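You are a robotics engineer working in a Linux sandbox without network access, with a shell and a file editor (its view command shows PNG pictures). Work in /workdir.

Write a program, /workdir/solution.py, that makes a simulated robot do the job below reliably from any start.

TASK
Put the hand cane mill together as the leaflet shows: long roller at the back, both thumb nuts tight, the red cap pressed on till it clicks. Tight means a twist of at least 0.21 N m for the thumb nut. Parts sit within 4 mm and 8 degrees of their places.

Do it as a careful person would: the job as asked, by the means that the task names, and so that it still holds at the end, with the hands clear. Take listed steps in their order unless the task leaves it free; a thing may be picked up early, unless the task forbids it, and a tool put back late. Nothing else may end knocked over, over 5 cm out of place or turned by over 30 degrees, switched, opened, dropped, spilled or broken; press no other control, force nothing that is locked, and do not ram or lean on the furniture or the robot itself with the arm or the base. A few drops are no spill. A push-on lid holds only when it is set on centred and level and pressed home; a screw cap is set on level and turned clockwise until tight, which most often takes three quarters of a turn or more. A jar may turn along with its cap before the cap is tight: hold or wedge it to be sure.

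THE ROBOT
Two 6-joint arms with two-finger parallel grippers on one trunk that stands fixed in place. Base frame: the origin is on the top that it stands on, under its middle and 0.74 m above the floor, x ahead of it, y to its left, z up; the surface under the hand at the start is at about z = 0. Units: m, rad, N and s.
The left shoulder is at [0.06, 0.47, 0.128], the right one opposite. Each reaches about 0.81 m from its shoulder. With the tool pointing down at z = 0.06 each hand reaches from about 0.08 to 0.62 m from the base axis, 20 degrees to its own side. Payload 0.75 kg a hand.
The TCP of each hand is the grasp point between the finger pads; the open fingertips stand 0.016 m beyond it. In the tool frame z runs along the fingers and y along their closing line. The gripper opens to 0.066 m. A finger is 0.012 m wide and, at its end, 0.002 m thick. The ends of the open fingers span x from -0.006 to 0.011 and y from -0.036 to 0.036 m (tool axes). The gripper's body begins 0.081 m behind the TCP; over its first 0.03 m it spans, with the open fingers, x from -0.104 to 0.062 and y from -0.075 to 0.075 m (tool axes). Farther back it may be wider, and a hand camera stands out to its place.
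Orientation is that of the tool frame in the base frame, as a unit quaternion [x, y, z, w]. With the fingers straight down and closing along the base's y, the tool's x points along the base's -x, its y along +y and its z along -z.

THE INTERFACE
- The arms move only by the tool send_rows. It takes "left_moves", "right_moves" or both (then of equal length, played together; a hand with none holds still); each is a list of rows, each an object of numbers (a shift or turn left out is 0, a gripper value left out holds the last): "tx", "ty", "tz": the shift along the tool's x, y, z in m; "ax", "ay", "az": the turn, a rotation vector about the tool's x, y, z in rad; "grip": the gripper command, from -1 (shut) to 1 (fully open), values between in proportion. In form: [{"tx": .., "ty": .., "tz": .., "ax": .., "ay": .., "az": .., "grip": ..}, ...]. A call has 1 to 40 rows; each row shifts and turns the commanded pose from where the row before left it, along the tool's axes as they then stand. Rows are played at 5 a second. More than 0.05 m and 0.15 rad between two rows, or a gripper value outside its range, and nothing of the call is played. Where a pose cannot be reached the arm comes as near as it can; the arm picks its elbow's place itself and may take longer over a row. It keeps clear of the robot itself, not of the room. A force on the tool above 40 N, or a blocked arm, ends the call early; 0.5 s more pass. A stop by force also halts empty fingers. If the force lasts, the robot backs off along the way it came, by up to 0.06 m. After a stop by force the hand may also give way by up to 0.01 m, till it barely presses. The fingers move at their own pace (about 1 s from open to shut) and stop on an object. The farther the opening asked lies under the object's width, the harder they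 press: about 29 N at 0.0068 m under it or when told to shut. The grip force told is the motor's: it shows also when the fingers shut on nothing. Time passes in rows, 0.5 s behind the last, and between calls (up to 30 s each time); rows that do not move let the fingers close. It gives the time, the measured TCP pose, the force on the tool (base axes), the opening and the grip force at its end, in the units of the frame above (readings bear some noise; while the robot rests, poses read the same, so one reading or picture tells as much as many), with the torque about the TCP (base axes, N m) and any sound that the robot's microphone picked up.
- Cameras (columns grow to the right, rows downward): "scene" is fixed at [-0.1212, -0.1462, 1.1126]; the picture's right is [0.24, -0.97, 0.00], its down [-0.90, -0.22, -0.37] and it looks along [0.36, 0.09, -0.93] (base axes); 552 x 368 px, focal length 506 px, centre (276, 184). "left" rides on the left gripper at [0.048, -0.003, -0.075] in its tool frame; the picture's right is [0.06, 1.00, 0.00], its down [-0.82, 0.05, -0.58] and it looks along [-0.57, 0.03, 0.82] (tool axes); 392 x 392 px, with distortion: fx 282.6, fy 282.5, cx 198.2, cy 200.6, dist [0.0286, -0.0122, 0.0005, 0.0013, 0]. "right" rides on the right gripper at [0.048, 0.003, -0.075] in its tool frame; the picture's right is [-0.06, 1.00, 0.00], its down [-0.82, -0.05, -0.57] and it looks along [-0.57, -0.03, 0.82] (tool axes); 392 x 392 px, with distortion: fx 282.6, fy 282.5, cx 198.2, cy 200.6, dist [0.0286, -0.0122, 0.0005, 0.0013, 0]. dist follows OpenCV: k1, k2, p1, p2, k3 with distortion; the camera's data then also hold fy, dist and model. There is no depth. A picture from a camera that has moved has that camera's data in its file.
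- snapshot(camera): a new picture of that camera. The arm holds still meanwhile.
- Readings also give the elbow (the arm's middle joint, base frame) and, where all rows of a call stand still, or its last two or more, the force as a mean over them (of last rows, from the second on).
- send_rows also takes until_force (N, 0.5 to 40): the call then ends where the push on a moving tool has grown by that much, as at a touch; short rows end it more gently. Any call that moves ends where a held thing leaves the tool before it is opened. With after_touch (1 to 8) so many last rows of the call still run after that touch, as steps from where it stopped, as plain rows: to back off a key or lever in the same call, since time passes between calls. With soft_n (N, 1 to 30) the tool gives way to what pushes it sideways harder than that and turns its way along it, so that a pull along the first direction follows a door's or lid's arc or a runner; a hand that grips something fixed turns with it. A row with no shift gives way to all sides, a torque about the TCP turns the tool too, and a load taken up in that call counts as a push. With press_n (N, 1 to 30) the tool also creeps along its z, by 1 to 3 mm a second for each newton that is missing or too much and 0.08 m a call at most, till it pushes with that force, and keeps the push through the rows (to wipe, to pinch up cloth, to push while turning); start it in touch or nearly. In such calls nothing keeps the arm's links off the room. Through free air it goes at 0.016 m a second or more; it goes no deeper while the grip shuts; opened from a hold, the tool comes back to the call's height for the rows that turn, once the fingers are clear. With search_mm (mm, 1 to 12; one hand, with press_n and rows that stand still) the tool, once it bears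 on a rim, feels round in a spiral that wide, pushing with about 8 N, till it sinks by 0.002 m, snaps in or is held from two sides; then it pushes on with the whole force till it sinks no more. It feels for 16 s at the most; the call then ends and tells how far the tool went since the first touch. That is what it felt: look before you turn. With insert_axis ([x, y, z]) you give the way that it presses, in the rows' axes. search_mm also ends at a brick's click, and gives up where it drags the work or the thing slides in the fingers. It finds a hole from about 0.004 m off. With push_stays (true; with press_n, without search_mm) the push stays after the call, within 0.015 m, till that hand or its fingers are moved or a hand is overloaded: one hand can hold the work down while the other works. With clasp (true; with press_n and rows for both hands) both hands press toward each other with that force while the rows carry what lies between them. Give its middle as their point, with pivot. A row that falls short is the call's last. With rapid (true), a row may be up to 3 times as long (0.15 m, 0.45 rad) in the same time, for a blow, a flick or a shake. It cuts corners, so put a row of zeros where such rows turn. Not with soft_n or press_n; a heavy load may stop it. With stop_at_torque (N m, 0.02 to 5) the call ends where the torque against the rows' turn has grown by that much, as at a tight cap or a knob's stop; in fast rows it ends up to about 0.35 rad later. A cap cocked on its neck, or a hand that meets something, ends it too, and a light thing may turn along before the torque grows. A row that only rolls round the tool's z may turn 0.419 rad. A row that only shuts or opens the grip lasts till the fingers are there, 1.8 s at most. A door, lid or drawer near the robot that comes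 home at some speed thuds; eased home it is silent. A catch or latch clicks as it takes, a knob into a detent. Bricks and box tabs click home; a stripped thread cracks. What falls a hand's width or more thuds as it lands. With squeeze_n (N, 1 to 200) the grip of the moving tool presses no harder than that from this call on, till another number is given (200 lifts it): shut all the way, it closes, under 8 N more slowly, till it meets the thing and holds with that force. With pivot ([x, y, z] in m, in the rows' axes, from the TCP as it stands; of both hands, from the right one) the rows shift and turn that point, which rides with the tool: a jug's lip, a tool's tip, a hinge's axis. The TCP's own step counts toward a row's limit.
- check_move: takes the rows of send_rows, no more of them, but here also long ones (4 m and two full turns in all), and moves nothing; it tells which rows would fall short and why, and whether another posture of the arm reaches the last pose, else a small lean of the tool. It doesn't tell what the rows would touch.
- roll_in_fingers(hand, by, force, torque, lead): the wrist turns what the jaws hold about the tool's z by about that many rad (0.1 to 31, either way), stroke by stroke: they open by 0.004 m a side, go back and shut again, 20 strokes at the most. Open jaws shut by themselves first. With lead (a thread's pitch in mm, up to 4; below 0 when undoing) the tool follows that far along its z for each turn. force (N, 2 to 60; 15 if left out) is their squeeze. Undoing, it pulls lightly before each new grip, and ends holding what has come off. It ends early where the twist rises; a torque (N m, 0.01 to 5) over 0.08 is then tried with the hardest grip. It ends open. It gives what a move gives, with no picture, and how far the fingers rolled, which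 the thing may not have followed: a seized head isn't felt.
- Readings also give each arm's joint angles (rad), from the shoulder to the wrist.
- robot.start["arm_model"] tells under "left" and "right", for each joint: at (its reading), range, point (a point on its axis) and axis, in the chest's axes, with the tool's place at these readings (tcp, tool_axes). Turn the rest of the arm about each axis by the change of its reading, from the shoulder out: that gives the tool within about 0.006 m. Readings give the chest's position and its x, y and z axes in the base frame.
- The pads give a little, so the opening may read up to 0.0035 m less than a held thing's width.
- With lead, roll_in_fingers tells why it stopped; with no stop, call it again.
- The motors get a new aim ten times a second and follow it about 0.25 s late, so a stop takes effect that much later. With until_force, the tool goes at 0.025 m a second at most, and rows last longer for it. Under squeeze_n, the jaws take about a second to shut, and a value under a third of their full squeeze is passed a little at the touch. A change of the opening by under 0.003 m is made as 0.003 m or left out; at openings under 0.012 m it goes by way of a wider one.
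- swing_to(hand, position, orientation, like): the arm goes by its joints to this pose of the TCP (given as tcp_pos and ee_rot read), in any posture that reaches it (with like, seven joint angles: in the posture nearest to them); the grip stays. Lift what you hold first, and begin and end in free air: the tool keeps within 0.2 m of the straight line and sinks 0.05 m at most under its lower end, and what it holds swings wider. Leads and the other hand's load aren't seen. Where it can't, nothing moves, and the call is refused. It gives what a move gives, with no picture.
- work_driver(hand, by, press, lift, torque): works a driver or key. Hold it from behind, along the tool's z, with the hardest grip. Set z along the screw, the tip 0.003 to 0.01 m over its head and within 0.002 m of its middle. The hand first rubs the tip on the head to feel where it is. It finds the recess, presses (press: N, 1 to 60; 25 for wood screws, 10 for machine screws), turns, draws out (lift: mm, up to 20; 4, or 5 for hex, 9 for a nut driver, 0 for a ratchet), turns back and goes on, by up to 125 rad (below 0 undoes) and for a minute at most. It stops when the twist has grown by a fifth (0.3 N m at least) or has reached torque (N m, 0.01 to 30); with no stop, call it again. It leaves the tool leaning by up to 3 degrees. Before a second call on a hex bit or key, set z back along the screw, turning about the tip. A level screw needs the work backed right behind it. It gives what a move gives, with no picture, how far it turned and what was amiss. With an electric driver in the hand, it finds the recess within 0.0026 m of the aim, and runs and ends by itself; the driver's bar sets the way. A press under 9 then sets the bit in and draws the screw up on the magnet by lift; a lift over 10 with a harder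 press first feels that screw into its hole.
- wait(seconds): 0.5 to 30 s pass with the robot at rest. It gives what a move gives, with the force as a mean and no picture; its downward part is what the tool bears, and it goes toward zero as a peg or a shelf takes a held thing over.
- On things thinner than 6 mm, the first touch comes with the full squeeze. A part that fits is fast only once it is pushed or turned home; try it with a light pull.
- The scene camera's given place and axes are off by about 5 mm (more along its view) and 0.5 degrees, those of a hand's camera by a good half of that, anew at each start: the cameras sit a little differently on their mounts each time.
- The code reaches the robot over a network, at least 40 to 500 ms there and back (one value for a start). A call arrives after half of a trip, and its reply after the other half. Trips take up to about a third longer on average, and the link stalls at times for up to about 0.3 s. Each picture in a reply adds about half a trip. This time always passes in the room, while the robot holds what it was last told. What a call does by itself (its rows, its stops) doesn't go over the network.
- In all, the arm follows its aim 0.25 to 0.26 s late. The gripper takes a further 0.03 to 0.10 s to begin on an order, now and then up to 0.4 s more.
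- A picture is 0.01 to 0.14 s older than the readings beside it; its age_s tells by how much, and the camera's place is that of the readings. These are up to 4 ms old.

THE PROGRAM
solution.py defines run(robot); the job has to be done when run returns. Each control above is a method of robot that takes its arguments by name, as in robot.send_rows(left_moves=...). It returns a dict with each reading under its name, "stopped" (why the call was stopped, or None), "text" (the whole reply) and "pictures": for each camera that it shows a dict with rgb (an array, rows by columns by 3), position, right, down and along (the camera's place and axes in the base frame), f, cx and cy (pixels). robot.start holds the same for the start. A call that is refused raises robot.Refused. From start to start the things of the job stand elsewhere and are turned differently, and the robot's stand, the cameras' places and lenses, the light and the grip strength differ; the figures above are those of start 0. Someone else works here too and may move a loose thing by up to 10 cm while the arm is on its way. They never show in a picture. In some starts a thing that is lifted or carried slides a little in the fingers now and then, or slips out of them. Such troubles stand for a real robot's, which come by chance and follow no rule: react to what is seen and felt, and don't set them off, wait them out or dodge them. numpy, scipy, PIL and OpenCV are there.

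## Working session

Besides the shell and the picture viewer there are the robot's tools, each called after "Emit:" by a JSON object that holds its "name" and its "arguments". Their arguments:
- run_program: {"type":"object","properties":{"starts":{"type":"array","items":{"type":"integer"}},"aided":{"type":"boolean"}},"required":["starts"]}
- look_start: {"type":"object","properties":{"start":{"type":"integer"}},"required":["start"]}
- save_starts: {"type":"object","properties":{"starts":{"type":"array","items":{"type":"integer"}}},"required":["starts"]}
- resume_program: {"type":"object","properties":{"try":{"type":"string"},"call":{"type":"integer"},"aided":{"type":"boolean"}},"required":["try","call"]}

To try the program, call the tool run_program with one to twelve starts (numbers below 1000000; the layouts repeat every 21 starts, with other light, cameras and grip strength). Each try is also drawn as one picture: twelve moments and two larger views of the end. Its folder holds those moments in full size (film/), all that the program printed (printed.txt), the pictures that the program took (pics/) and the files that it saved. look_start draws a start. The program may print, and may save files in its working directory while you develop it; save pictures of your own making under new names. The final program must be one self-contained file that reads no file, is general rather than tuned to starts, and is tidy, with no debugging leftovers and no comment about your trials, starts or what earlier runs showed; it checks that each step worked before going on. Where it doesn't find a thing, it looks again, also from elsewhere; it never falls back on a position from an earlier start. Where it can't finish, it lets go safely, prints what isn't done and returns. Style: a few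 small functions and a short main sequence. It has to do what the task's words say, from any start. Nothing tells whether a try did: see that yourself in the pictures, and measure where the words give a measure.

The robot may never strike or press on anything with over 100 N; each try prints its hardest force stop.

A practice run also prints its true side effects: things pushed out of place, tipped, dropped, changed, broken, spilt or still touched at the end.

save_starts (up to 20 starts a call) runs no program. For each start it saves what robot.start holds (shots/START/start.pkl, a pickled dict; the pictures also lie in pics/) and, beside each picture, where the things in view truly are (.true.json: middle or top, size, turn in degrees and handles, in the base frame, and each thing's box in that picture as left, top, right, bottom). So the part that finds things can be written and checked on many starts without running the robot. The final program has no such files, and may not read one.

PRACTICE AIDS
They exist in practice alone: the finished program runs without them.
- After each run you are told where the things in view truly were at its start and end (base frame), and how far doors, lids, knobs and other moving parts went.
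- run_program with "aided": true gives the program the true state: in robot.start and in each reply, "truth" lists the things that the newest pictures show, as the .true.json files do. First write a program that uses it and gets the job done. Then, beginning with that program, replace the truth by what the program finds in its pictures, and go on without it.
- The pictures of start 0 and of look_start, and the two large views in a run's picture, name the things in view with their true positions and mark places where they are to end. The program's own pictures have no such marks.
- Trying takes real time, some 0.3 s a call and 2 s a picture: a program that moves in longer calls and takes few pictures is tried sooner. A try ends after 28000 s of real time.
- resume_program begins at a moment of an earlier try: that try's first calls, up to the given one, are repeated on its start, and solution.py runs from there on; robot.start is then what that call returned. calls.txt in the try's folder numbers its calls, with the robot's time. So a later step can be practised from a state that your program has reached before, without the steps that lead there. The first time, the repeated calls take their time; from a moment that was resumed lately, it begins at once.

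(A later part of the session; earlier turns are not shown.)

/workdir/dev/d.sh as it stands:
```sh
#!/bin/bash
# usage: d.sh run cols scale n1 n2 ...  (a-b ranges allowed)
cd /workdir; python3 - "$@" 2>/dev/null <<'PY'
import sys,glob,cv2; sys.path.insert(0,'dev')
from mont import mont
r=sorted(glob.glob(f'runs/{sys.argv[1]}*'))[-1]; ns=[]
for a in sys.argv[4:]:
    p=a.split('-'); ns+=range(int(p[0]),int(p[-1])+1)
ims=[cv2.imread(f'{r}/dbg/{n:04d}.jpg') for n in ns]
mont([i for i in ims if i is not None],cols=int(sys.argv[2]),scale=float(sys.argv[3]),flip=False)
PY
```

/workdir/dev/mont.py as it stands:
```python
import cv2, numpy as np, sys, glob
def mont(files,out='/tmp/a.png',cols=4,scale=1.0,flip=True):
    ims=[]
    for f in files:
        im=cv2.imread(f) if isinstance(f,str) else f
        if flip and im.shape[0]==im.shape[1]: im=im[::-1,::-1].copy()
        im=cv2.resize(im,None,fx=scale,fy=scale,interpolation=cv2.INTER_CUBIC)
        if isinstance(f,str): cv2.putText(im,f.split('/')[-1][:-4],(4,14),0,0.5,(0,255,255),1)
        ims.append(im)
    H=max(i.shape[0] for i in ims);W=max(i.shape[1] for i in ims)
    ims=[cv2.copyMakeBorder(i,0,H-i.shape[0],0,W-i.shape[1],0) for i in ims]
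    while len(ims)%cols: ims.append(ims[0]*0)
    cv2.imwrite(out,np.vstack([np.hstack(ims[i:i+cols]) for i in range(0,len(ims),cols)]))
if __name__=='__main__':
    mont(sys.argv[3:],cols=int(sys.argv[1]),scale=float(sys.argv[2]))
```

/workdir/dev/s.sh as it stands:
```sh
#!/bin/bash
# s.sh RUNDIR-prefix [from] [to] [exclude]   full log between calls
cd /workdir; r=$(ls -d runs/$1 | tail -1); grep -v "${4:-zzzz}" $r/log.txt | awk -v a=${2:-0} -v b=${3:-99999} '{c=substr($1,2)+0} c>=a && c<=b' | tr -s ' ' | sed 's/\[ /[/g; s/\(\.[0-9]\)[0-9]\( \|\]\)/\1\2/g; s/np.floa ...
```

Emit:
{"name": "run_program", "arguments": {"starts": [21,22,23,24,25,26,27,28,29,30,31,32], "aided": true}}

```text
start 21: the program ran to its end; ended at 2835 s after 1441 calls; force stops 0; side effects: none; picture: runs/032_start21/film.png
truly, at the start (base frame, m): mill foot middle [0.211, -0.147, 0.061], turned -79.0 degrees; bush middle [0.204, 0.373, 0.011], turned -154.0 degrees; long roller middle [0.32, 0.213, 0.07], turned -108.0 degrees; drive gear middle [0.188, -0.615, 0.012], turned 131.0 degrees; bush middle [0.341, 0.033, 0.011], turned -166.0 degrees; short roller middle [0.407, 0.332, 0.052], turned -135.0 degrees; gear middle [0.41, -0.113, 0.008], turned -144.0 degrees; bush middle [0.213, 0.056, 0.011], turned -115.0 degrees; short roller middle [0.428, -0.056, 0.022], turned 0.0 degrees; gear middle [0.274, -0.5, 0.008], turned 49.0 degrees; spacer middle [0.191, 0.113, 0.034], turned 53.0 degrees; spacer middle [0.495, -0.164, 0.034], turned -107.0 degrees; strainer cup middle [0.305, 0.145, 0.015], turned 32.0 degrees; bearing plate middle [0.383, -0.403, 0.018], turned -81.0 degrees; crank middle [0.478, -0.345, 0.032], turned 88.0 degrees; thumb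 nut middle [0.166, -0.34, 0.008], turned 121.0 degrees
truly, at the end (base frame, m): mill foot middle [0.211, -0.147, 0.061], turned -79.0 degrees; long roller middle [0.241, -0.14, 0.091], turned -168.0 degrees; drive gear middle [0.241, -0.14, 0.122], turned -79.0 degrees; short roller middle [0.212, -0.106, 0.073], turned -153.0 degrees; gear middle [0.18, 0.037, 0.008], turned -129.0 degrees; short roller middle [0.226, -0.184, 0.073], turned -34.0 degrees; gear middle [0.226, -0.184, 0.117], turned 146.0 degrees; spacer middle [0.21, -0.041, 0.064], turned 50.0 degrees; spacer middle [0.25, -0.247, 0.064], turned -108.0 degrees; strainer cup middle [0.187, -0.151, 0.031], turned -13.0 degrees; bearing plate middle [0.229, -0.143, 0.103], turned -79.0 degrees; crank middle [0.478, -0.345, 0.032], turned 88.0 degrees; thumb nut middle [0.249, -0.247, 0.115], turned 125.0 degrees; thumb nut middle [0.21, -0.04, 0.115], turned -159.0 degrees; crank cap middle [0.26, 0.283, 0.009], turned -166.0 degrees; plate rest middle [0.382, -0.403, 0.007], turned -81.0 degrees
Trouble with the bush: the bush does not go in.
Trouble with the bush: the bush has shifted too far in the fingers.
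Trouble with the bush: the bush is not where it should be.
Trouble with the bush: the left arm stopped short.
Trouble with the bush: the bush does not go in.
Trouble with the bush: the bush has shifted too far in the fingers.
Trouble with the nut: the nut left the fingers.
Trouble with the nut: the right arm stopped short.
Trouble with the gear: the gear does not sit in its place.
Trouble with the gear: the gear does not sit in its place.
Trouble with the gear: the gear does not sit in its place.
Trouble with the gear: the gear does not sit in its place.
Trouble with the gear: the gear does not sit in its place.
Trouble with the gear: the gear does not sit in its place.
Trouble with the gear: the gear does not sit in its place.
Trouble with the gear: the gear does not sit in its place.
Trouble with the gear: the gear does not sit in its place.
Stopped: the gear is not in its place. Not done: gear, crank, cap.

start 22: the program ran to its end; ended at 1723 s after 684 calls; force stops 0; side effects: none; picture: runs/032_start22/film.png
truly, at the start (base frame, m): mill foot middle [0.212, -0.112, 0.061], turned -84.0 degrees; bush middle [0.397, -0.045, 0.011], turned 10.0 degrees; long roller middle [0.461, 0.248, 0.022], turned -90.0 degrees; drive gear middle [0.302, -0.479, 0.012], turned 140.0 degrees; bush middle [0.182, 0.156, 0.011], turned -172.0 degrees; short roller middle [0.442, 0.331, 0.052], turned -112.0 degrees; gear middle [0.384, -0.121, 0.008], turned -29.0 degrees; bush middle [0.264, 0.073, 0.011], turned 95.0 degrees; short roller middle [0.224, 0.205, 0.022], turned -91.0 degrees; gear middle [0.306, -0.666, 0.008], turned 79.0 degrees; spacer middle [0.148, 0.266, 0.034], turned 138.0 degrees; spacer middle [0.423, 0.023, 0.034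], turned 89.0 degrees; strainer cup middle [0.07, 0.056, 0.015], turned -153.0 degrees; bearing plate middle [0.435, -0.409, 0.018], turned -95.0 degrees; crank middle [0.122, -0.61, 0.032], turned 62.0 degrees; thumb nut middle [0.187, -0.366, 0.008], turned -159.0 degrees
truly, at the end (base frame, m): 
Trouble with the bush: the bush has shifted too far in the fingers.
Trouble with the bush: the bush is not where it should be.
Trouble with the plate: the plate does not go in.
Trouble with the plate: no free way for the right arm.
Trouble with the plate: no free way for the right arm.
Trouble with the plate: no free way for the right arm.
Trouble with the plate: no free way for the right arm.
Trouble with the plate: no free way for the right arm.
Trouble with the plate: a pose is out of reach.
Trouble with the plate: a pose is out of reach.
Stopped: the plate is not in its place. Not done: plate, nut, drive gear, gear, crank, cap.

start 23: the program ran to its end; ended at 22 s after 10 calls; force stops 0; side effects: none; picture: runs/032_start23/film.png
truly, at the start (base frame, m): mill foot middle [0.266, 0.056, 0.061], turned -94.0 degrees; bush middle [0.398, -0.049, 0.011], turned -22.0 degrees; long roller middle [0.47, 0.342, 0.07], turned 164.0 degrees; drive gear middle [0.277, -0.279, 0.012], turned 80.0 degrees; bush middle [0.287, 0.333, 0.011], turned -63.0 degrees; short roller middle [0.554, 0.37, 0.052], turned 95.0 degrees; gear middle [0.033, -0.114, 0.008], turned 13.0 degrees; short roller middle [0.219, 0.252, 0.052], turned -6.0 degrees; spacer middle [0.139, 0.164, 0.034], turned 12.0 degrees; strainer cup middle [0.427, 0.075, 0.015], turned 86.0 degrees; bearing plate middle [0.391, -0.329, 0.018], turned -94.0 degrees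; crank middle [0.249, -0.343, 0.032], turned 176.0 degrees; thumb nut middle [0.349, -0.157, 0.008], turned -8.0 degrees; thumb nut middle [0.104, -0.29, 0.008], turned -84.0 degrees; crank cap middle [0.27, 0.499, 0.009], turned 142.0 degrees; roller block middle [0.4, 0.33, 0.013], turned -90.0 degrees
truly, at the end (base frame, m): mill foot middle [0.266, 0.056, 0.061], turned -94.0 degrees; bush middle [0.398, -0.049, 0.011], turned -22.0 degrees; long roller middle [0.47, 0.342, 0.07], turned 164.0 degrees; drive gear middle [0.277, -0.279, 0.012], turned 80.0 degrees; bush middle [0.287, 0.333, 0.011], turned -63.0 degrees; short roller middle [0.554, 0.37, 0.052], turned 95.0 degrees; gear middle [0.033, -0.114, 0.008], turned 13.0 degrees; short roller middle [0.219, 0.252, 0.052], turned -6.0 degrees; gear middle [0.257, -0.467, 0.008], turned -113.0 degrees; spacer middle [0.139, 0.164, 0.034], turned 12.0 degrees; strainer cup middle [0.427, 0.075, 0.015], turned 86.0 degrees; bearing plate middle [0.391, -0.329, 0.018], turned -94.0 degrees; crank middle [0.249, -0.343, 0.032], turned 176.0 degrees; thumb nut middle [0.349, -0.157, 0.008], turned -8.0 degrees; thumb nut middle [0.104, -0.29, 0.008], turned -84.0 degrees; crank cap middle [0.27, 0.499, 0.009], turned 142.0 degrees
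Stopped: the foot or the leaflet does not show. Not done: cup, bush, short roller, long roller, spacer, plate, nut, drive gear, gear, crank, cap.

start 24: the program ran to its end; ended at 2378 s after 1105 calls; force stops 0; side effects: none; picture: runs/032_start24/film.png
truly, at the start (base frame, m): mill foot middle [0.136, -0.05, 0.061], turned -91.0 degrees; bush middle [0.275, 0.146, 0.011], turned -87.0 degrees; long roller middle [0.363, 0.215, 0.077], turned -82.0 degrees; drive gear middle [0.326, -0.15, 0.012], turned 90.0 degrees; bush middle [0.128, 0.249, 0.011], turned 102.0 degrees; short roller middle [0.462, 0.328, 0.022], turned 94.0 degrees; bush middle [0.181, 0.189, 0.011], turned 89.0 degrees; short roller middle [0.419, 0.025, 0.052], turned 21.0 degrees; gear middle [0.206, -0.394, 0.008], turned 73.0 degrees; spacer middle [0.498, 0.313, 0.034], turned -21.0 degrees; spacer middle [0.43, 0.448, 0.034], turned 89.0 degrees; strainer cup middle [0.207, 0.361, 0.015], turned 77.0 degrees; bearing plate middle [0.405, -0.325, 0.018], turned -90.0 degrees; crank middle [0.277, -0.26, 0.032], turned -111.0 degrees; thumb nut middle [0.251, -0.146, 0.008], turned -76.0 degrees; thumb nut middle [0.199, -0.228, 0.008], turned -88.0 degrees
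truly, at the end (base frame, m): mill foot middle [0.136, -0.05, 0.061], turned -91.0 degrees; drive gear middle [0.166, -0.05, 0.122], turned 179.0 degrees; short roller middle [0.144, -0.09, 0.073], turned -16.0 degrees; gear middle [0.143, -0.09, 0.117], turned -16.0 degrees; short roller middle [0.145, -0.01, 0.073], turned 16.0 degrees; gear middle [0.145, -0.01, 0.117], turned 104.0 degrees; strainer cup middle [0.111, -0.05, 0.031], turned 76.0 degrees; bearing plate middle [0.155, -0.05, 0.103], turned -91.0 degrees; crank middle [0.203, -0.05, 0.164], turned -1.0 degrees; thumb nut middle [0.157, 0.054, 0.115], turned -28.0 degrees; thumb nut middle [0.153, -0.156, 0.115], turned -110.0 degrees; crank cap middle [0.166, -0.05, 0.159], turned -42.0 degrees; plate rest middle [0.405, -0.325, 0.007], turned -90.0 degrees; roller block middle [0.362, 0.217, 0.013], turned -82.0 degrees
Trouble with the short roller: the short roller does not go in.
Trouble with the drive gear: the drive gear is not where it should be.
The mill is put together.

start 25: the program ran to its end; ended at 3157 s after 1599 calls; force stops 0; side effects: none; picture: runs/032_start25/film.png
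truly, at the start (base frame, m): mill foot middle [0.27, -0.034, 0.061], turned -96.0 degrees; bush middle [0.057, 0.221, 0.011], turned -6.0 degrees; long roller middle [0.529, 0.205, 0.07], turned 50.0 degrees; drive gear middle [0.48, -0.389, 0.012], turned -10.0 degrees; bush middle [0.395, 0.409, 0.011], turned -79.0 degrees; short roller middle [0.534, 0.288, 0.052], turned -133.0 degrees; gear middle [0.239, -0.231, 0.008], turned -106.0 degrees; bush middle [0.119, 0.348, 0.011], turned -15.0 degrees; short roller middle [0.451, 0.055, 0.052], turned -141.0 degrees; spacer middle [0.486, -0.004, 0.034], turned 99.0 degrees; spacer middle [0.439, -0.015, 0.034], turned 159.0 degrees; strainer cup middle [0.269, 0.402, 0.015], turned 18.0 degrees; bearing plate middle [0.398, -0.402, 0.018], turned -92.0 degrees; crank middle [0.413, -0.14, 0.032], turned 79.0 degrees; thumb nut middle [0.133, -0.254, 0.008], turned 13.0 degrees; thumb nut middle [0.193, -0.326, 0.008], turned -30.0 degrees
truly, at the end (base frame, m): mill foot middle [0.275, -0.03, 0.061], turned -93.0 degrees; drive gear middle [0.306, -0.031, 0.122], turned 90.0 degrees; short roller middle [0.285, 0.01, 0.073], turned -140.0 degrees; gear middle [0.284, 0.01, 0.117], turned -48.0 degrees; short roller middle [0.281, -0.07, 0.073], turned -168.0 degrees; gear middle [0.281, -0.07, 0.117], turned 100.0 degrees; strainer cup middle [0.25, -0.028, 0.031], turned 7.0 degrees; bearing plate middle [0.294, -0.031, 0.103], turned -94.0 degrees; crank middle [0.343, -0.032, 0.164], turned 0.0 degrees; thumb nut middle [0.3, 0.074, 0.115], turned 19.0 degrees; thumb nut middle [0.288, -0.136, 0.115], turned -37.0 degrees; crank cap middle [0.305, -0.031, 0.159], turned 104.0 degrees; plate rest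 middle [0.398, -0.402, 0.007], turned -92.0 degrees; roller block middle [0.4, 0.23, 0.013], turned -90.0 degrees
Trouble with the bush: the bush is not where it should be.
Trouble with the bush: the bush does not go in.
Trouble with the bush: the bush does not go in.
Trouble with the bush: the bush is not where it should be.
Trouble with the bush: the bush does not go in.
Trouble with the cap: the cap does not go in.
The mill is put together.

start 26: the program ran to its end; ended at 3871 s after 2198 calls; force stops 0; side effects: none; picture: runs/032_start26/film.png
truly, at the start (base frame, m): mill foot middle [0.195, -0.002, 0.061], turned -109.0 degrees; bush middle [0.04, 0.173, 0.011], turned 49.0 degrees; long roller middle [0.566, 0.262, 0.07], turned 44.0 degrees; drive gear middle [0.369, -0.029, 0.012], turned 73.0 degrees; bush middle [0.435, 0.008, 0.011], turned -83.0 degrees; short roller middle [0.322, 0.493, 0.052], turned -22.0 degrees; gear middle [0.186, -0.405, 0.008], turned -179.0 degrees; bush middle [0.221, 0.337, 0.011], turned -63.0 degrees; short roller middle [0.366, 0.06, 0.022], turned -14.0 degrees; gear middle [0.294, -0.365, 0.008], turned 169.0 degrees; spacer middle [0.251, 0.259, 0.034], turned 50.0 degrees; spacer middle [0.459, 0.237, 0.034], turned 20.0 degrees; strainer cup middle [0.283, 0.355, 0.015], turned -106.0 degrees; bearing plate middle [0.436, -0.246, 0.018], turned -93.0 degrees; crank middle [0.226, -0.555, 0.032], turned 70.0 degrees; thumb nut middle [0.207, -0.216, 0.008], turned -77.0 degrees
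truly, at the end (base frame, m): mill foot middle [0.195, -0.002, 0.061], turned -109.0 degrees; long roller middle [0.225, -0.011, 0.091], turned -18.0 degrees; drive gear middle [0.225, -0.011, 0.122], turned 71.0 degrees; short roller middle [0.216, 0.034, 0.073], turned -64.0 degrees; gear middle [0.186, -0.405, 0.008], turned -179.0 degrees; short roller middle [0.19, -0.041, 0.073], turned 116.0 degrees; gear middle [0.058, -0.178, 0.008], turned -119.0 degrees; strainer cup middle [0.172, 0.006, 0.031], turned -138.0 degrees; bearing plate middle [0.213, -0.008, 0.103], turned -109.0 degrees; crank middle [0.226, -0.555, 0.032], turned 70.0 degrees; thumb nut middle [0.248, 0.091, 0.115], turned -162.0 degrees; thumb nut middle [0.179, -0.107, 0.115], turned 11.0 degrees; crank cap middle [0.358, 0.434, 0.009], turned -154.0 degrees; roller block middle [0.371, 0.256, 0.013], turned -83.0 degrees
Trouble with the bush: the bush does not go in.
Trouble with the short roller: the short roller does not go in.
Trouble with the gear: the gear does not go in.
Trouble with the gear: the gear does not go in.
Trouble with the gear: the gear does not go in.
Trouble with the gear: the gear does not go in.
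Trouble with the gear: the gear does not go in.
Trouble with the gear: the gear does not go in.
Trouble with the gear: the gear does not go in.
Trouble with the gear: the gear does not go in.
Trouble with the gear: the gear does not go in.
Stopped: the gear is not in its place. Not done: gear, crank, cap.

start 27: the program ran to its end; ended at 3328 s after 1370 calls; force stops 0; side effects: none; picture: runs/032_start27/film.png
truly, at the start (base frame, m): mill foot middle [0.203, -0.033, 0.061], turned -57.0 degrees; bush middle [0.446, 0.055, 0.011], turned 2.0 degrees; long roller middle [0.23, 0.356, 0.07], turned 53.0 degrees; drive gear middle [0.428, -0.072, 0.012], turned 179.0 degrees; bush middle [0.389, 0.001, 0.011], turned -83.0 degrees; short roller middle [0.359, 0.453, 0.052], turned -135.0 degrees; gear middle [0.318, -0.491, 0.008], turned 112.0 degrees; bush middle [0.102, 0.192, 0.011], turned -152.0 degrees; short roller middle [0.279, 0.188, 0.052], turned 49.0 degrees; gear middle [0.321, -0.249, 0.008], turned 174.0 degrees; spacer middle [0.391, 0.113, 0.034], turned -25.0 degrees; spacer middle [0.137, 0.285, 0.034], turned 65.0 degrees; strainer cup middle [0.46, 0.112, 0.015], turned 113.0 degrees; bearing plate middle [0.418, -0.269, 0.018], turned -82.0 degrees; crank middle [0.283, -0.346, 0.032], turned -155.0 degrees; thumb nut middle [0.2, -0.231, 0.008], turned 0.0 degrees
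truly, at the end (base frame, m): mill foot middle [0.203, -0.033, 0.061], turned -57.0 degrees; drive gear middle [0.229, -0.016, 0.122], turned 124.0 degrees; short roller middle [0.188, 0.005, 0.073], turned 108.0 degrees; gear middle [0.232, -0.062, 0.117], turned -163.0 degrees; short roller middle [0.231, -0.061, 0.073], turned 18.0 degrees; gear middle [0.188, 0.005, 0.117], turned -162.0 degrees; strainer cup middle [0.182, -0.047, 0.031], turned -46.0 degrees; bearing plate middle [0.22, -0.022, 0.103], turned -57.0 degrees; crank middle [0.259, 0.005, 0.164], turned 36.0 degrees; thumb nut middle [0.276, -0.111, 0.115], turned -36.0 degrees; thumb nut middle [0.163, 0.066, 0.115], turned 20.0 degrees; crank cap middle [0.229, -0.016, 0.159], turned 172.0 degrees; roller block middle [0.4, 0.28, 0.013], turned -90.0 degrees; plate rest middle [0.418, -0.269, 0.007], turned -82.0 degrees
Trouble with the nut: the nut does not go in.
Trouble with the drive gear: the drive gear does not sit in its place.
Trouble with the drive gear: the drive gear does not go in.
Trouble with the cap: the cap does not go in.
Trouble with the cap: the cap does not go in.
The mill is put together.

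start 28: the program ran to its end; ended at 2542 s after 1274 calls; force stops 0; side effects: none; picture: runs/032_start28/film.png
truly, at the start (base frame, m): mill foot middle [0.195, 0.151, 0.061], turned -77.0 degrees; bush middle [0.616, 0.307, 0.011], turned 84.0 degrees; long roller middle [0.537, 0.369, 0.07], turned 99.0 degrees; drive gear middle [0.394, -0.093, 0.012], turned -85.0 degrees; bush middle [0.3, 0.524, 0.011], turned -110.0 degrees; short roller middle [0.507, 0.459, 0.022], turned 91.0 degrees; gear middle [0.401, 0.007, 0.008], turned 172.0 degrees; bush middle [0.192, 0.373, 0.011], turned -9.0 degrees; short roller middle [0.443, 0.148, 0.052], turned 178.0 degrees; gear middle [0.097, -0.315, 0.008], turned 149.0 degrees; spacer middle [0.544, 0.414, 0.01], turned 92.0 degrees; spacer middle [0.394, 0.582, 0.034], turned -125.0 degrees; strainer cup middle [0.379, 0.127, 0.015], turned 30.0 degrees; bearing plate middle [0.433, -0.26, 0.018], turned -91.0 degrees; crank middle [0.301, -0.282, 0.032], turned 38.0 degrees; thumb nut middle [0.116, -0.108, 0.008], turned 118.0 degrees
truly, at the end (base frame, m): mill foot middle [0.195, 0.151, 0.061], turned -77.0 degrees; drive gear middle [0.224, 0.159, 0.122], turned -80.0 degrees; short roller middle [0.211, 0.114, 0.073], turned -62.0 degrees; gear middle [0.211, 0.114, 0.117], turned 120.0 degrees; short roller middle [0.194, 0.192, 0.073], turned 118.0 degrees; gear middle [0.194, 0.192, 0.117], turned 29.0 degrees; strainer cup middle [0.171, 0.145, 0.031], turned -1.0 degrees; bearing plate middle [0.214, 0.156, 0.103], turned -77.0 degrees; crank middle [0.262, 0.164, 0.163], turned 8.0 degrees; thumb nut middle [0.19, 0.258, 0.115], turned 137.0 degrees; thumb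 nut middle [0.237, 0.053, 0.115], turned -30.0 degrees; crank cap middle [0.295, 0.35, 0.012], turned 158.0 degrees; roller block middle [0.399, 0.38, 0.013], turned -89.0 degrees; plate rest middle [0.433, -0.26, 0.007], turned -91.0 degrees
Trouble with the bush: the bush has shifted too far in the fingers.
Trouble with the bush: the bush does not go in.
Trouble with the short roller: the left arm stopped short.
Trouble with the cap: the cap does not go in.
Trouble with the cap: the cap has shifted too far in the fingers.
Trouble with the cap: no room to put the cap down.
Trouble with the cap: the left arm stopped short.
Trouble with the cap: the left arm stopped short.
Trouble with the cap: the left arm stopped short.
Trouble with the cap: the left arm stopped short.
Trouble with the cap: the left arm stopped short.
Stopped: the cap is not in its place. Not done: cap.

start 29: the program ran to its end; ended at 3634 s after 2068 calls; force stops 0; side effects: none; picture: runs/032_start29/film.png
truly, at the start (base frame, m): mill foot middle [0.223, -0.118, 0.061], turned -83.0 degrees; bush middle [0.493, 0.149, 0.011], turned 32.0 degrees; long roller middle [0.387, 0.179, 0.077], turned -90.0 degrees; drive gear middle [0.209, -0.337, 0.012], turned 172.0 degrees; bush middle [0.424, -0.083, 0.011], turned 100.0 degrees; short roller middle [0.329, 0.356, 0.052], turned -88.0 degrees; gear middle [0.358, -0.265, 0.008], turned -177.0 degrees; bush middle [0.257, 0.176, 0.011], turned 35.0 degrees; short roller middle [0.277, 0.092, 0.022], turned 90.0 degrees; gear middle [0.315, -0.521, 0.008], turned 10.0 degrees; spacer middle [0.378, -0.027, 0.034], turned 60.0 degrees; spacer middle [0.351, -0.1, 0.034], turned 105.0 degrees; strainer cup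 middle [0.262, 0.321, 0.015], turned -31.0 degrees; bearing plate middle [0.417, -0.441, 0.018], turned -92.0 degrees; crank middle [0.196, -0.495, 0.032], turned 79.0 degrees; thumb nut middle [0.28, -0.361, 0.008], turned 0.0 degrees
truly, at the end (base frame, m): mill foot middle [0.224, -0.117, 0.061], turned -83.0 degrees; long roller middle [0.266, -0.045, 0.052], turned -173.0 degrees; drive gear middle [0.254, -0.111, 0.119], turned -171.0 degrees; short roller middle [0.225, -0.076, 0.073], turned -147.0 degrees; gear middle [0.336, -0.152, 0.008], turned -28.0 degrees; short roller middle [0.237, -0.155, 0.073], turned 113.0 degrees; gear middle [0.384, -0.08, 0.008], turned 90.0 degrees; strainer cup middle [0.2, -0.121, 0.031], turned -46.0 degrees; bearing plate middle [0.243, -0.115, 0.103], turned -83.0 degrees; crank middle [0.196, -0.495, 0.032], turned 79.0 degrees; thumb nut middle [0.231, -0.011, 0.115], turned 9.0 degrees; thumb nut middle [0.254, -0.22, 0.116], turned 43.0 degrees; crank cap middle [0.201, 0.3, 0.009], turned -99.0 degrees; plate rest middle [0.417, -0.441, 0.007], turned -92.0 degrees
Trouble with the bush: the bush has shifted too far in the fingers.
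Trouble with the bush: the bush does not go in.
Trouble with the plate: the plate does not go in.
Trouble with the plate: the plate does not go in.
Trouble with the gear: the gear does not go in.
Trouble with the gear: the gear does not go in.
Trouble with the gear: the gear does not go in.
Trouble with the gear: the gear does not go in.
Trouble with the gear: the gear does not go in.
Trouble with the gear: the gear does not go in.
Trouble with the gear: no room to put the gear down.
Trouble with the gear: no room to put the gear down.
Trouble with the gear: no room to put the gear down.
Stopped: the gear is not in its place. Not done: gear, crank, cap.

start 30: the program ran to its end; ended at 1153 s after 543 calls; force stops 1, the hardest at 40 N; side effects: sh spacer1 is still touched; picture: runs/032_start30/film.png
truly, at the start (base frame, m): mill foot middle [0.229, -0.056, 0.061], turned -66.0 degrees; bush middle [0.387, -0.189, 0.011], turned 153.0 degrees; long roller middle [0.4, 0.18, 0.077], turned -90.0 degrees; drive gear middle [0.317, -0.416, 0.012], turned -60.0 degrees; bush middle [0.152, 0.332, 0.011], turned 46.0 degrees; short roller middle [0.4, 0.26, 0.059], turned -90.0 degrees; gear middle [0.299, -0.287, 0.008], turned 133.0 degrees; bush middle [0.49, 0.14, 0.011], turned -157.0 degrees; short roller middle [0.418, 0.014, 0.052], turned 42.0 degrees; gear middle [0.172, -0.564, 0.008], turned 4.0 degrees; spacer middle [0.364, 0.384, 0.034], turned -89.0 degrees; spacer middle [0.32, 0.358, 0.034], turned 132.0 degrees; strainer cup middle [0.523, 0.33, 0.015], turned -87.0 degrees; bearing plate middle [0.442, -0.446, 0.018], turned -96.0 degrees; crank middle [0.284, -0.617, 0.032], turned 125.0 degrees; thumb nut middle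 [0.053, -0.196, 0.008], turned -119.0 degrees
truly, at the end (base frame, m): mill foot middle [0.231, -0.048, 0.061], turned -64.0 degrees; drive gear middle [0.317, -0.416, 0.012], turned -60.0 degrees; short roller middle [0.221, -0.011, 0.073], turned -167.0 degrees; gear middle [0.299, -0.287, 0.008], turned 133.0 degrees; short roller middle [0.255, -0.08, 0.073], turned 72.0 degrees; gear middle [0.172, -0.564, 0.008], turned 4.0 degrees; spacer middle [0.202, 0.053, 0.064], turned 179.0 degrees; spacer middle [0.295, -0.135, 0.115], turned 100.0 degrees; strainer cup middle [0.209, -0.06, 0.031], turned 171.0 degrees; bearing plate middle [0.442, -0.446, 0.018], turned -96.0 degrees; crank middle [0.284, -0.617, 0.032], turned 125.0 degrees; thumb nut middle [0.053, -0.196, 0.008], turned -119.0 degrees; thumb nut middle [0.202, -0.446, 0.008], turned -69.0 degrees; crank cap middle [0.312, 0.239, 0.009], turned 84.0 degrees; leaflet middle [0.618, -0.156, 0.133], turned -88.0 degrees; roller block middle [0.398, 0.18, 0.013], turned -90.0 degrees
Trouble with the bush: the bush has shifted too far in the fingers.
Trouble with the spacer: the spacer has shifted too far in the fingers.
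Trouble with the spacer: row 1 steps farther than a row can; nothing moved.
Trouble with the spacer: row 1 steps farther than a row can; nothing moved.
Trouble with the spacer: row 1 steps farther than a row can; nothing moved.
Trouble with the spacer: row 1 steps farther than a row can; nothing moved.
Trouble with the spacer: row 1 steps farther than a row can; nothing moved.
Trouble with the spacer: row 1 steps farther than a row can; nothing moved.
Trouble with the spacer: row 1 steps farther than a row can; nothing moved.
Stopped: the spacer is not in its place. Not done: spacer, plate, nut, drive gear, gear, crank, cap.

start 31: the program ran to its end; ended at 3216 s after 1815 calls; force stops 0; side effects: none; picture: runs/032_start31/film.png
truly, at the start (base frame, m): mill foot middle [0.209, 0.06, 0.061], turned -87.0 degrees; bush middle [0.334, 0.152, 0.011], turned -72.0 degrees; long roller middle [0.51, 0.429, 0.022], turned -110.0 degrees; drive gear middle [0.115, -0.242, 0.012], turned -118.0 degrees; bush middle [0.415, 0.089, 0.011], turned 112.0 degrees; short roller middle [0.616, 0.449, 0.022], turned -93.0 degrees; gear middle [0.384, 0.013, 0.008], turned -66.0 degrees; bush middle [0.289, 0.275, 0.011], turned -82.0 degrees; short roller middle [0.42, 0.247, 0.052], turned -13.0 degrees; gear middle [0.379, -0.383, 0.008], turned -30.0 degrees; spacer middle [0.275, 0.443, 0.034], turned 9.0 degrees; spacer middle [0.182, 0.29, 0.034], turned 165.0 degrees; strainer cup middle [0.053, 0.29, 0.015], turned 94.0 degrees; bearing plate middle [0.403, -0.204, 0.018], turned -89.0 degrees; crank middle [0.206, -0.367, 0.032], turned 145.0 degrees; thumb nut middle [0.254, -0.153, 0.008], turned -51.0 degrees
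truly, at the end (base frame, m): mill foot middle [0.209, 0.06, 0.061], turned -87.0 degrees; long roller middle [0.191, 0.062, 0.076], turned 180.0 degrees; drive gear middle [0.115, -0.242, 0.012], turned -118.0 degrees; short roller middle [0.212, 0.109, 0.075], turned -163.0 degrees; gear middle [0.384, 0.013, 0.008], turned -66.0 degrees; short roller middle [0.218, 0.019, 0.073], turned -56.0 degrees; gear middle [0.379, -0.383, 0.008], turned -30.0 degrees; spacer middle [0.233, -0.045, 0.064], turned -65.0 degrees; spacer middle [0.221, 0.166, 0.064], turned 165.0 degrees; strainer cup middle [0.183, 0.057, 0.031], turned 155.0 degrees; bearing plate middle [0.059, -0.156, 0.004], turned -120.0 degrees; crank middle [0.206, -0.367, 0.032], turned 145.0 degrees; thumb nut middle [0.254, -0.153, 0.008], turned -51.0 degrees; thumb nut middle [0.134, -0.168, 0.008], turned -42.0 degrees; crank cap middle [0.206, 0.527, 0.009], turned 117.0 degrees; roller block middle [0.394, 0.4, 0.013], turned -89.0 degrees
Trouble with the bush: the bush does not go in.
Trouble with the bush: the bush has shifted too far in the fingers.
Trouble with the plate: the plate does not go in.
Trouble with the plate: the plate does not go in.
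Trouble with the plate: the plate does not go in.
Trouble with the plate: the plate does not go in.
Trouble with the plate: the plate does not go in.
Trouble with the plate: the plate does not go in.
Trouble with the plate: the plate does not go in.
Trouble with the plate: the plate does not go in.
Stopped: the plate is not in its place. Not done: plate, nut, drive gear, gear, crank, cap.

start 32: the program ran to its end; ended at 1397 s after 614 calls; force stops 0; side effects: none; picture: runs/032_start32/film.png
truly, at the start (base frame, m): mill foot middle [0.257, -0.112, 0.061], turned -90.0 degrees; bush middle [0.327, 0.064, 0.011], turned -121.0 degrees; long roller middle [0.282, 0.239, 0.07], turned -41.0 degrees; drive gear middle [0.42, -0.093, 0.012], turned -175.0 degrees; bush middle [0.099, 0.346, 0.011], turned 98.0 degrees; short roller middle [0.349, 0.356, 0.052], turned -45.0 degrees; gear middle [0.214, -0.45, 0.008], turned 132.0 degrees; bush middle [0.327, 0.17, 0.011], turned 107.0 degrees; short roller middle [0.47, 0.176, 0.052], turned 65.0 degrees; gear middle [0.348, -0.311, 0.008], turned 61.0 degrees; spacer middle [0.089, 0.058, 0.034], turned 142.0 degrees; spacer middle [0.16, 0.029, 0.034], turned -90.0 degrees; strainer cup middle [0.124, 0.166, 0.015], turned 69.0 degrees; bearing plate middle [0.338, -0.499, 0.018], turned -98.0 degrees; crank middle [0.232, -0.599, 0.032], turned 60.0 degrees; thumb nut middle [0.154, -0.2, 0.008], turned 91.0 degrees
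truly, at the end (base frame, m): mill foot middle [0.256, -0.106, 0.061], turned -90.0 degrees; long roller middle [0.282, 0.239, 0.07], turned -41.0 degrees; drive gear middle [0.42, -0.093, 0.012], turned -175.0 degrees; bush middle [0.287, -0.107, 0.028], turned 121.0 degrees; short roller middle [0.345, 0.359, 0.052], turned -44.0 degrees; gear middle [0.214, -0.45, 0.008], turned 132.0 degrees; bush middle [0.263, -0.146, 0.028], turned -8.0 degrees; short roller middle [0.263, -0.066, 0.073], turned 16.0 degrees; gear middle [0.348, -0.311, 0.008], turned 61.0 degrees; spacer middle [0.089, 0.058, 0.034], turned 142.0 degrees; spacer middle [0.16, 0.029, 0.034], turned -90.0 degrees; strainer cup middle [0.231, -0.105, 0.031], turned 115.0 degrees; bearing plate middle [0.338, -0.499, 0.018], turned -98.0 degrees; crank middle [0.232, -0.599, 0.032], turned 60.0 degrees; thumb nut middle [0.154, -0.2, 0.008], turned 91.0 degrees; thumb nut middle [0.186, -0.366, 0.008], turned -85.0 degrees
Trouble with the bush: the left arm stopped short.
Trouble with the bush: the left arm stopped short.
Trouble with the bush: the bush does not go in.
Trouble with the bush: the bush is not where it should be.
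Trouble with the short roller: the left arm stopped short.
Trouble with the short roller: no way to take the short roller to its place.
Trouble with the short roller: no way to take the short roller to its place.
Trouble with the short roller: no way to take the short roller to its place.
Trouble with the short roller: no way to take the short roller to its place.
Trouble with the short roller: no way to take the short roller to its place.
Trouble with the short roller: no way to take the short roller to its place.
Trouble with the short roller: no way to take the short roller to its place.
Stopped: the short roller is not in its place. Not done: short roller, long roller, spacer, plate, nut, drive gear, gear, crank, cap.
```

```bash
cd /workdir; for s in 21 22 23 24 25 26 27 28 29 30 31 32; do f=runs/032_start$s/log.txt; echo "== $s $(grep -a 'END\|AUDIT' $f | cut -d' ' -f3- | tr -s ' ' | tr '\n' ';' | cut -c1-200)"; grep -a " IN \|TROUBLE" $f | awk '{ if ($3=="IN") printf "%s%s:%s ", substr($4,1,2), ($5=="pecks"?"":substr($5,1,1)), $NF; else printf "[%s] ", $1}' | cut -c1-330; echo; done; grep -a " cap \[" runs/032_start*/log.txt | grep -av "LOAD\|SIGHT" | cut -c1-150; grep -a "PRESS\|heard" runs/032_start*/log.txt | cut -c1-130
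```

```text
== 21 AUDIT 22 ;END 2835.0 223.739521572 308 MB;
cu:1 [c239] bu:1 bu:2 [c337] [c353] [c384] [c516] [c568] bu:2 shr:1 shr:1 lor:2 sp:2 sp:1 pl:3 nu:2 [c981] [c1009] nu:9 drg:1 ge:1 [c1215] ge:1 [c1242] ge:1 [c1272] ge:1 [c1300] ge:1 [c1326] ge:1 [c1352] ge:1 [c1379] ge:2 [c1414] ge:1 [c1440] 

== 22 AUDIT 22 ;END 1722.9 192.327914996 316 MB;
cu:1 [c222] bu:1 [c267] bu:1 bu:1 shr:1 shr:1 lor:2 sp:1 sp:1 [c655] [c658] [c661] [c664] [c667] [c670] [c671] [c672] 

== 23 END 17.8 4.325105799 160 MB;

== 24 AUDIT 22 ;END 2377.6 191.796331969 317 MB;
cu:1 bu:2 bu:2 bu:1 shr:1 [c422] shr:2 lor:4 sp:1 sp:1 pl:14 nu:2 nu:2 [c905] drg:1 ge:2 ge:2 cr:1 ca:2 

== 25 AUDIT 22 ;END 3156.9 140.587193337 297 MB;
cu:1 bu:3 [c222] [c354] bu:5 [c554] [c570] [c712] bu:2 shr:3 shr:1 lor:2 sp:2 sp:2 pl:6 nu:1 nu:1 drg:1 ge:2 ge:3 cr:1 [c1514] ca:4 

== 26 AUDIT 22 ;END 3870.8 226.279949476 314 MB;
cu:1 [c246] bu:2 bu:2 bu:3 shr:3 [c568] shr:1 lor:1 sp:1 sp:2 pl:1 nu:2 nu:3 drg:1 [c1105] [c1247] [c1378] [c1513] [c1645] [c1783] [c1912] [c2047] [c2185] 

== 27 AUDIT 22 ;END 3327.4 135.763690249 256 MB;
cu:1 bu:1 bu:2 bu:1 shr:1 shr:1 lor:1 sp:1 sp:3 pl:3 [c578] nu:2 nu:1 drg:1 [c793] [c918] drg:2 ge:2 ge:1 cr:1 [c1175] [c1310] ca:2 

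== 28 AUDIT 22 ;END 2541.9 214.123557006 313 MB;
cu:1 bu:1 bu:1 [c241] [c384] bu:1 shr:1 [c481] shr:1 lor:1 sp:1 sp:2 pl:2 nu:2 nu:1 drg:1 ge:1 ge:1 cr:2 [c1160] [c1248] [c1251] [c1254] [c1257] [c1260] [c1263] [c1266] 

== 29 AUDIT 22 ;END 3634.1 217.785589657 315 MB;
cu:3 bu:1 [c253] [c390] bu:2 bu:1 shr:5 shr:2 lor:1 sp:1 sp:1 [c815] [c961] pl:7 nu:4 nu:1 drg:1 [c1403] [c1529] [c1654] [c1778] [c1910] [c2047] [c2050] [c2053] [c2056] 

== 30 AUDIT 22 ;END 1153.4 94.035331565 255 MB;
cu:1 bu:1 bu:1 [c285] bu:2 shr:1 shr:1 lor:1 sp:1 [c525] [c526] [c527] [c528] [c529] [c530] [c531] [c532] 

== 31 AUDIT 22 ;END 3215.7 209.916672729 309 MB;
cu:1 [c249] bu:11 bu:1 [c462] bu:1 shr:1 shr:1 lor:1 sp:1 sp:4 [c827] [c964] [c1098] [c1231] [c1371] [c1519] [c1655] [c1797] 

== 32 AUDIT 22 ;END 1397.3 134.980012574 299 MB;
cu:3 [c200] bu:1 [c265] [c407] [c423] bu:1 bu:2 [c555] shr:1 [c613] [c613] [c613] [c613] [c613] [c613] [c613] 

runs/032_start24/log.txt:c1104 #265   cap []
runs/032_start25/log.txt:c1592 #380   cap []
runs/032_start25/log.txt:c1598 #381   cap []
runs/032_start27/log.txt:c1369 #345   cap []
runs/032_start24/log.txt:c1102 #265    ROBOT send_rows heard: snap
runs/032_start24/log.txt:c1102 #265   PRESS 18 [ 0.   0.8 21.2] [169.7  -45.85 181.11]
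runs/032_start25/log.txt:c1590 #380   PRESS 18 [ 0.1  0.1 19.2] [309.06 -24.43 183.25]
runs/032_start25/log.txt:c1596 #381    ROBOT send_rows heard: snap
runs/032_start25/log.txt:c1596 #381   PRESS 24 [ 0.3 -1.9 25.2] [310.13 -22.63 182.49]
runs/032_start27/log.txt:c1367 #345    ROBOT send_rows heard: snap
runs/032_start27/log.txt:c1367 #345   PRESS 18 [ 0.2  1.6 20.6] [232.16 -12.93 180.95]
runs/032_start28/log.txt:c1078 #255    ROBOT send_rows heard: snap
runs/032_start28/log.txt:c1137 #273    ROBOT send_rows heard: pop
runs/032_start28/log.txt:c1273 #307    ROBOT send_rows heard: thud
```

```bash
cd /workdir; W=150 dev/s.sh 032_start26 100 300 'over \[\|MILL\|down ' | head -90
```

```text
c103 #0 ROLLER short roller [370.9 63.2 22. ] [2.0 1.9 0.6 0.2]
c103 #0 AUDIT 22 
c103 #0 ===== cup t330 cpu141
c103 #0 PLAN cup left 7.0 lean 0 [287.5 354.2 15. ]
c107 #0 SIGHT cup 0.7 146 [-0.5 0.4 -1.5]
c110 #1 SIGHT cup 0.7 183 [-0.2 0.2 0.3]
c112 #2 SIGHT cup 0.8 214 [-0.0 0.3 0.1 ]
c113 #3 miss [0.3 0.3 -0.1 -0.0 0.3 -0.1]
c116 #3 LOAD cup 0.8 [0. 0.0 0.1 0.1 -0.3 0.0] 31.2
c119 #5 LOAD cup 0.8 [0.0 0. -0.0 -0.0 0.1 -0.0] 31.2
c119 #6 SEEN [1.2 -0.6 25.2 0.2 0.1 0.0]
c128 #7 LOAD cup 0.8 [-0.2 0.0 0.3 0.0 -0.6 0.0] 31.2
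c128 #8 SEEN [0.6 0.0 0.5 -0.1 -0.6 -0.4]
c128 #8 IN cup pecks 1
c131 #10 RESULT cup 0.8 [0.6 0.0 0.6 -0.0 -0.3 -0.1] [([-0.1, -32.4, 31.0], 331, 0)]
c131 #10 ===== bush t387 cpu142
c131 #10 PLAN bush left 9.4 lean 0 [224.2 336.4 18. ]
c134 #10 SIGHT bush 0.5 107 [-0.0 0.4 -1.1]
c137 #11 SIGHT bush 0.7 135 [0.8 -0.3 -1.7]
c139 #12 SIGHT bush 0.7 155 [-0.0 -0.0 -0. ]
c139 #13 miss [0.1 -0.6 -0.8 -0.1 -0.1 0. ]
c142 #13 LOAD bush 0.7 [0.0 -0.0 -0.0 -0.0 0.2 -0.0] 30.4
c145 #15 LOAD bush 0.6 [0.2 0.1 -0.5 0.0 -0.1 0.0] 30.4
c145 #16 SEEN [-1.8 0.0 26.8 -0.2 0.0 -0.0]
c149 #17 LOAD bush 0.6 [-0.1 -0.0 0.3 0. -0.5 0.0] 30.4
c149 #18 SEEN [-0.1 -0.3 14.8 -0.1 -0.2 -0.4]
c156 #19 LOAD bush 0.6 [0.0 -0. 0.0 0.0 0.1 -0.2] 30.4
c156 #20 SEEN [1.2 0.5 13.7 -0.0 0.0 0.1]
c161 #21 LOAD bush 0.6 [0.0 -0.0 -0.0 -0.0 -0.1 0.0] 30.4
c161 #22 SEEN [-0.4 -0.4 18.3 -0.0 -0.1 -0.2]
c169 #23 LOAD bush 0.7 [-0.1 -0.0 0.4 -0.0 -0.1 0.0] 30.4
c169 #24 SEEN [1.6 0.4 12.5 -0.2 -0.1 0.0]
c177 #25 LOAD bush 0.7 [-0.0 -0. 0.0 -0.0 0.0 -0.0] 30.4
c177 #26 SEEN [-1.6 0.1 12.7 -0.0 -0.0 -0.2]
c185 #27 LOAD bush 0.7 [0.1 0.0 -0.2 -0.0 0.0 0.2] 30.4
c185 #28 SEEN [2.3 -2.3 13.6 0.1 0.1 -0.1]
c193 #29 LOAD bush 0.7 [-0.1 0. 0.1 0.0 0.0 -0.2] 30.4
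c193 #30 SEEN [-0.0 0.7 12.6 -0.3 -0.2 0.3]
c201 #31 LOAD bush 0.7 [0. 0.0 -0.0 -0.0 0.0 0.0] 30.4
c201 #32 SEEN [-0.3 -0.7 12.6 0.0 -0.1 -0.1]
c208 #33 LOAD bush 0.7 [-0.1 -0.0 0.0 -0.0 1.5 0.0] 30.4
c208 #34 SEEN [1.4 0.8 12.1 0.9 0.8 0.0]
c215 #35 LOAD bush 0.7 [0.0 0.0 -0.0 0.0 0.0 -0.1] 30.0
c215 #36 SEEN [-3.1 0.9 12.7 -0.0 0.0 0.0]
c222 #37 LOAD bush 0.7 [-0. -0.0 0. 0.0 -0.0 0.0] 30.0
c222 #38 SEEN [-0.3 -0.4 14.4 0. 0.1 0.1]
c230 #39 LOAD bush 0.7 [0. 0.0 -0.0 -0. 0.1 0.0] 30.0
c230 #40 SEEN [-0.5 1.6 12.5 0.0 0.0 0.0]
c237 #41 LOAD bush 0.6 [0.0 -0.0 -0.0 -0.0 0.0 -0.1 ] 30.0
c237 #42 SEEN [-1.8 -1.9 12.7 -0.0 -0.0 0.2]
c245 #43 LOAD bush 0.6 [-0.0 0.0 0.1 0.0 0.2 0.0] 30.0
c245 #44 SEEN [0.6 0.3 11.9 0.2 0.0 0.0]
c246 #44 TROUBLE the bush does not go in
c249 #44 LOAD bush 0.6 [0.0 -0.0 0.0 -0.0 -0.3 -0. ] 30.0
c252 #45 LOAD bush 0.7 [-0.0 0.0 0.2 0.0 0.1 -0.0] 30.0
c262 #46 SIGHT bush 0.6 129 [-0.6 0.9 -0.0]
c262 #47 ===== bush t602 cpu149
c262 #47 PLAN bush left 9.4 lean 0 [43.4 173.4 18. ]
c265 #47 SIGHT bush 0.5 105 [0.3 0.3 -0.9]
c268 #48 SIGHT bush 0.5 136 [0.1 0.0 -0.8]
c270 #49 SIGHT bush 0.7 151 [0.0 -0.5 -2. ]
c271 #50 miss [-0.0 -0.7 0.6 0.0 -0.0 -0.3]
c274 #50 LOAD bush 0.7 [0.7 0.0 0.1 0.0 0.2 -0.0] 31.2
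c277 #52 LOAD bush 0.7 [0.1 0.0 -0.5 -0.0 -0.2 -0.0] 31.2
c277 #53 SEEN [-0.4 -0.1 27.7 -0.2 0.0 0.1]
c282 #54 LOAD bush 0.6 [0.0 -0.0 0.1 0.0 -0.8 0.0] 31.2
c282 #55 SEEN [-0.9 -1.8 13.3 -0.9 0.2 -0.0]
c294 #56 LOAD bush 0.6 [-0.1 -0.0 0.0 -0.0 0.3 0.0] 31.2
c294 #57 SEEN [0.4 -0.6 -0.1 0.1 -0.2 -0.2]
c294 #57 IN bush pecks 2
c297 #59 RESULT bush 0.6 [0.3 -0.4 0.2 -0.2 0.3 0.3] [([39.4, 0.3, 28.0], 186, 0)]
c297 #59 ===== bush t669 cpu155
c297 #59 PLAN bush left 9.7 lean 0 [139.6 200.3 14. ]
c300 #59 SIGHT bush 0.5 108 [0.3 -0.3 -0.7]
```

```bash
cd /workdir; dev/d.sh 032_start26 4 0.5 11 13 14 16 24 26 46 50
```

```text
(no output)
```

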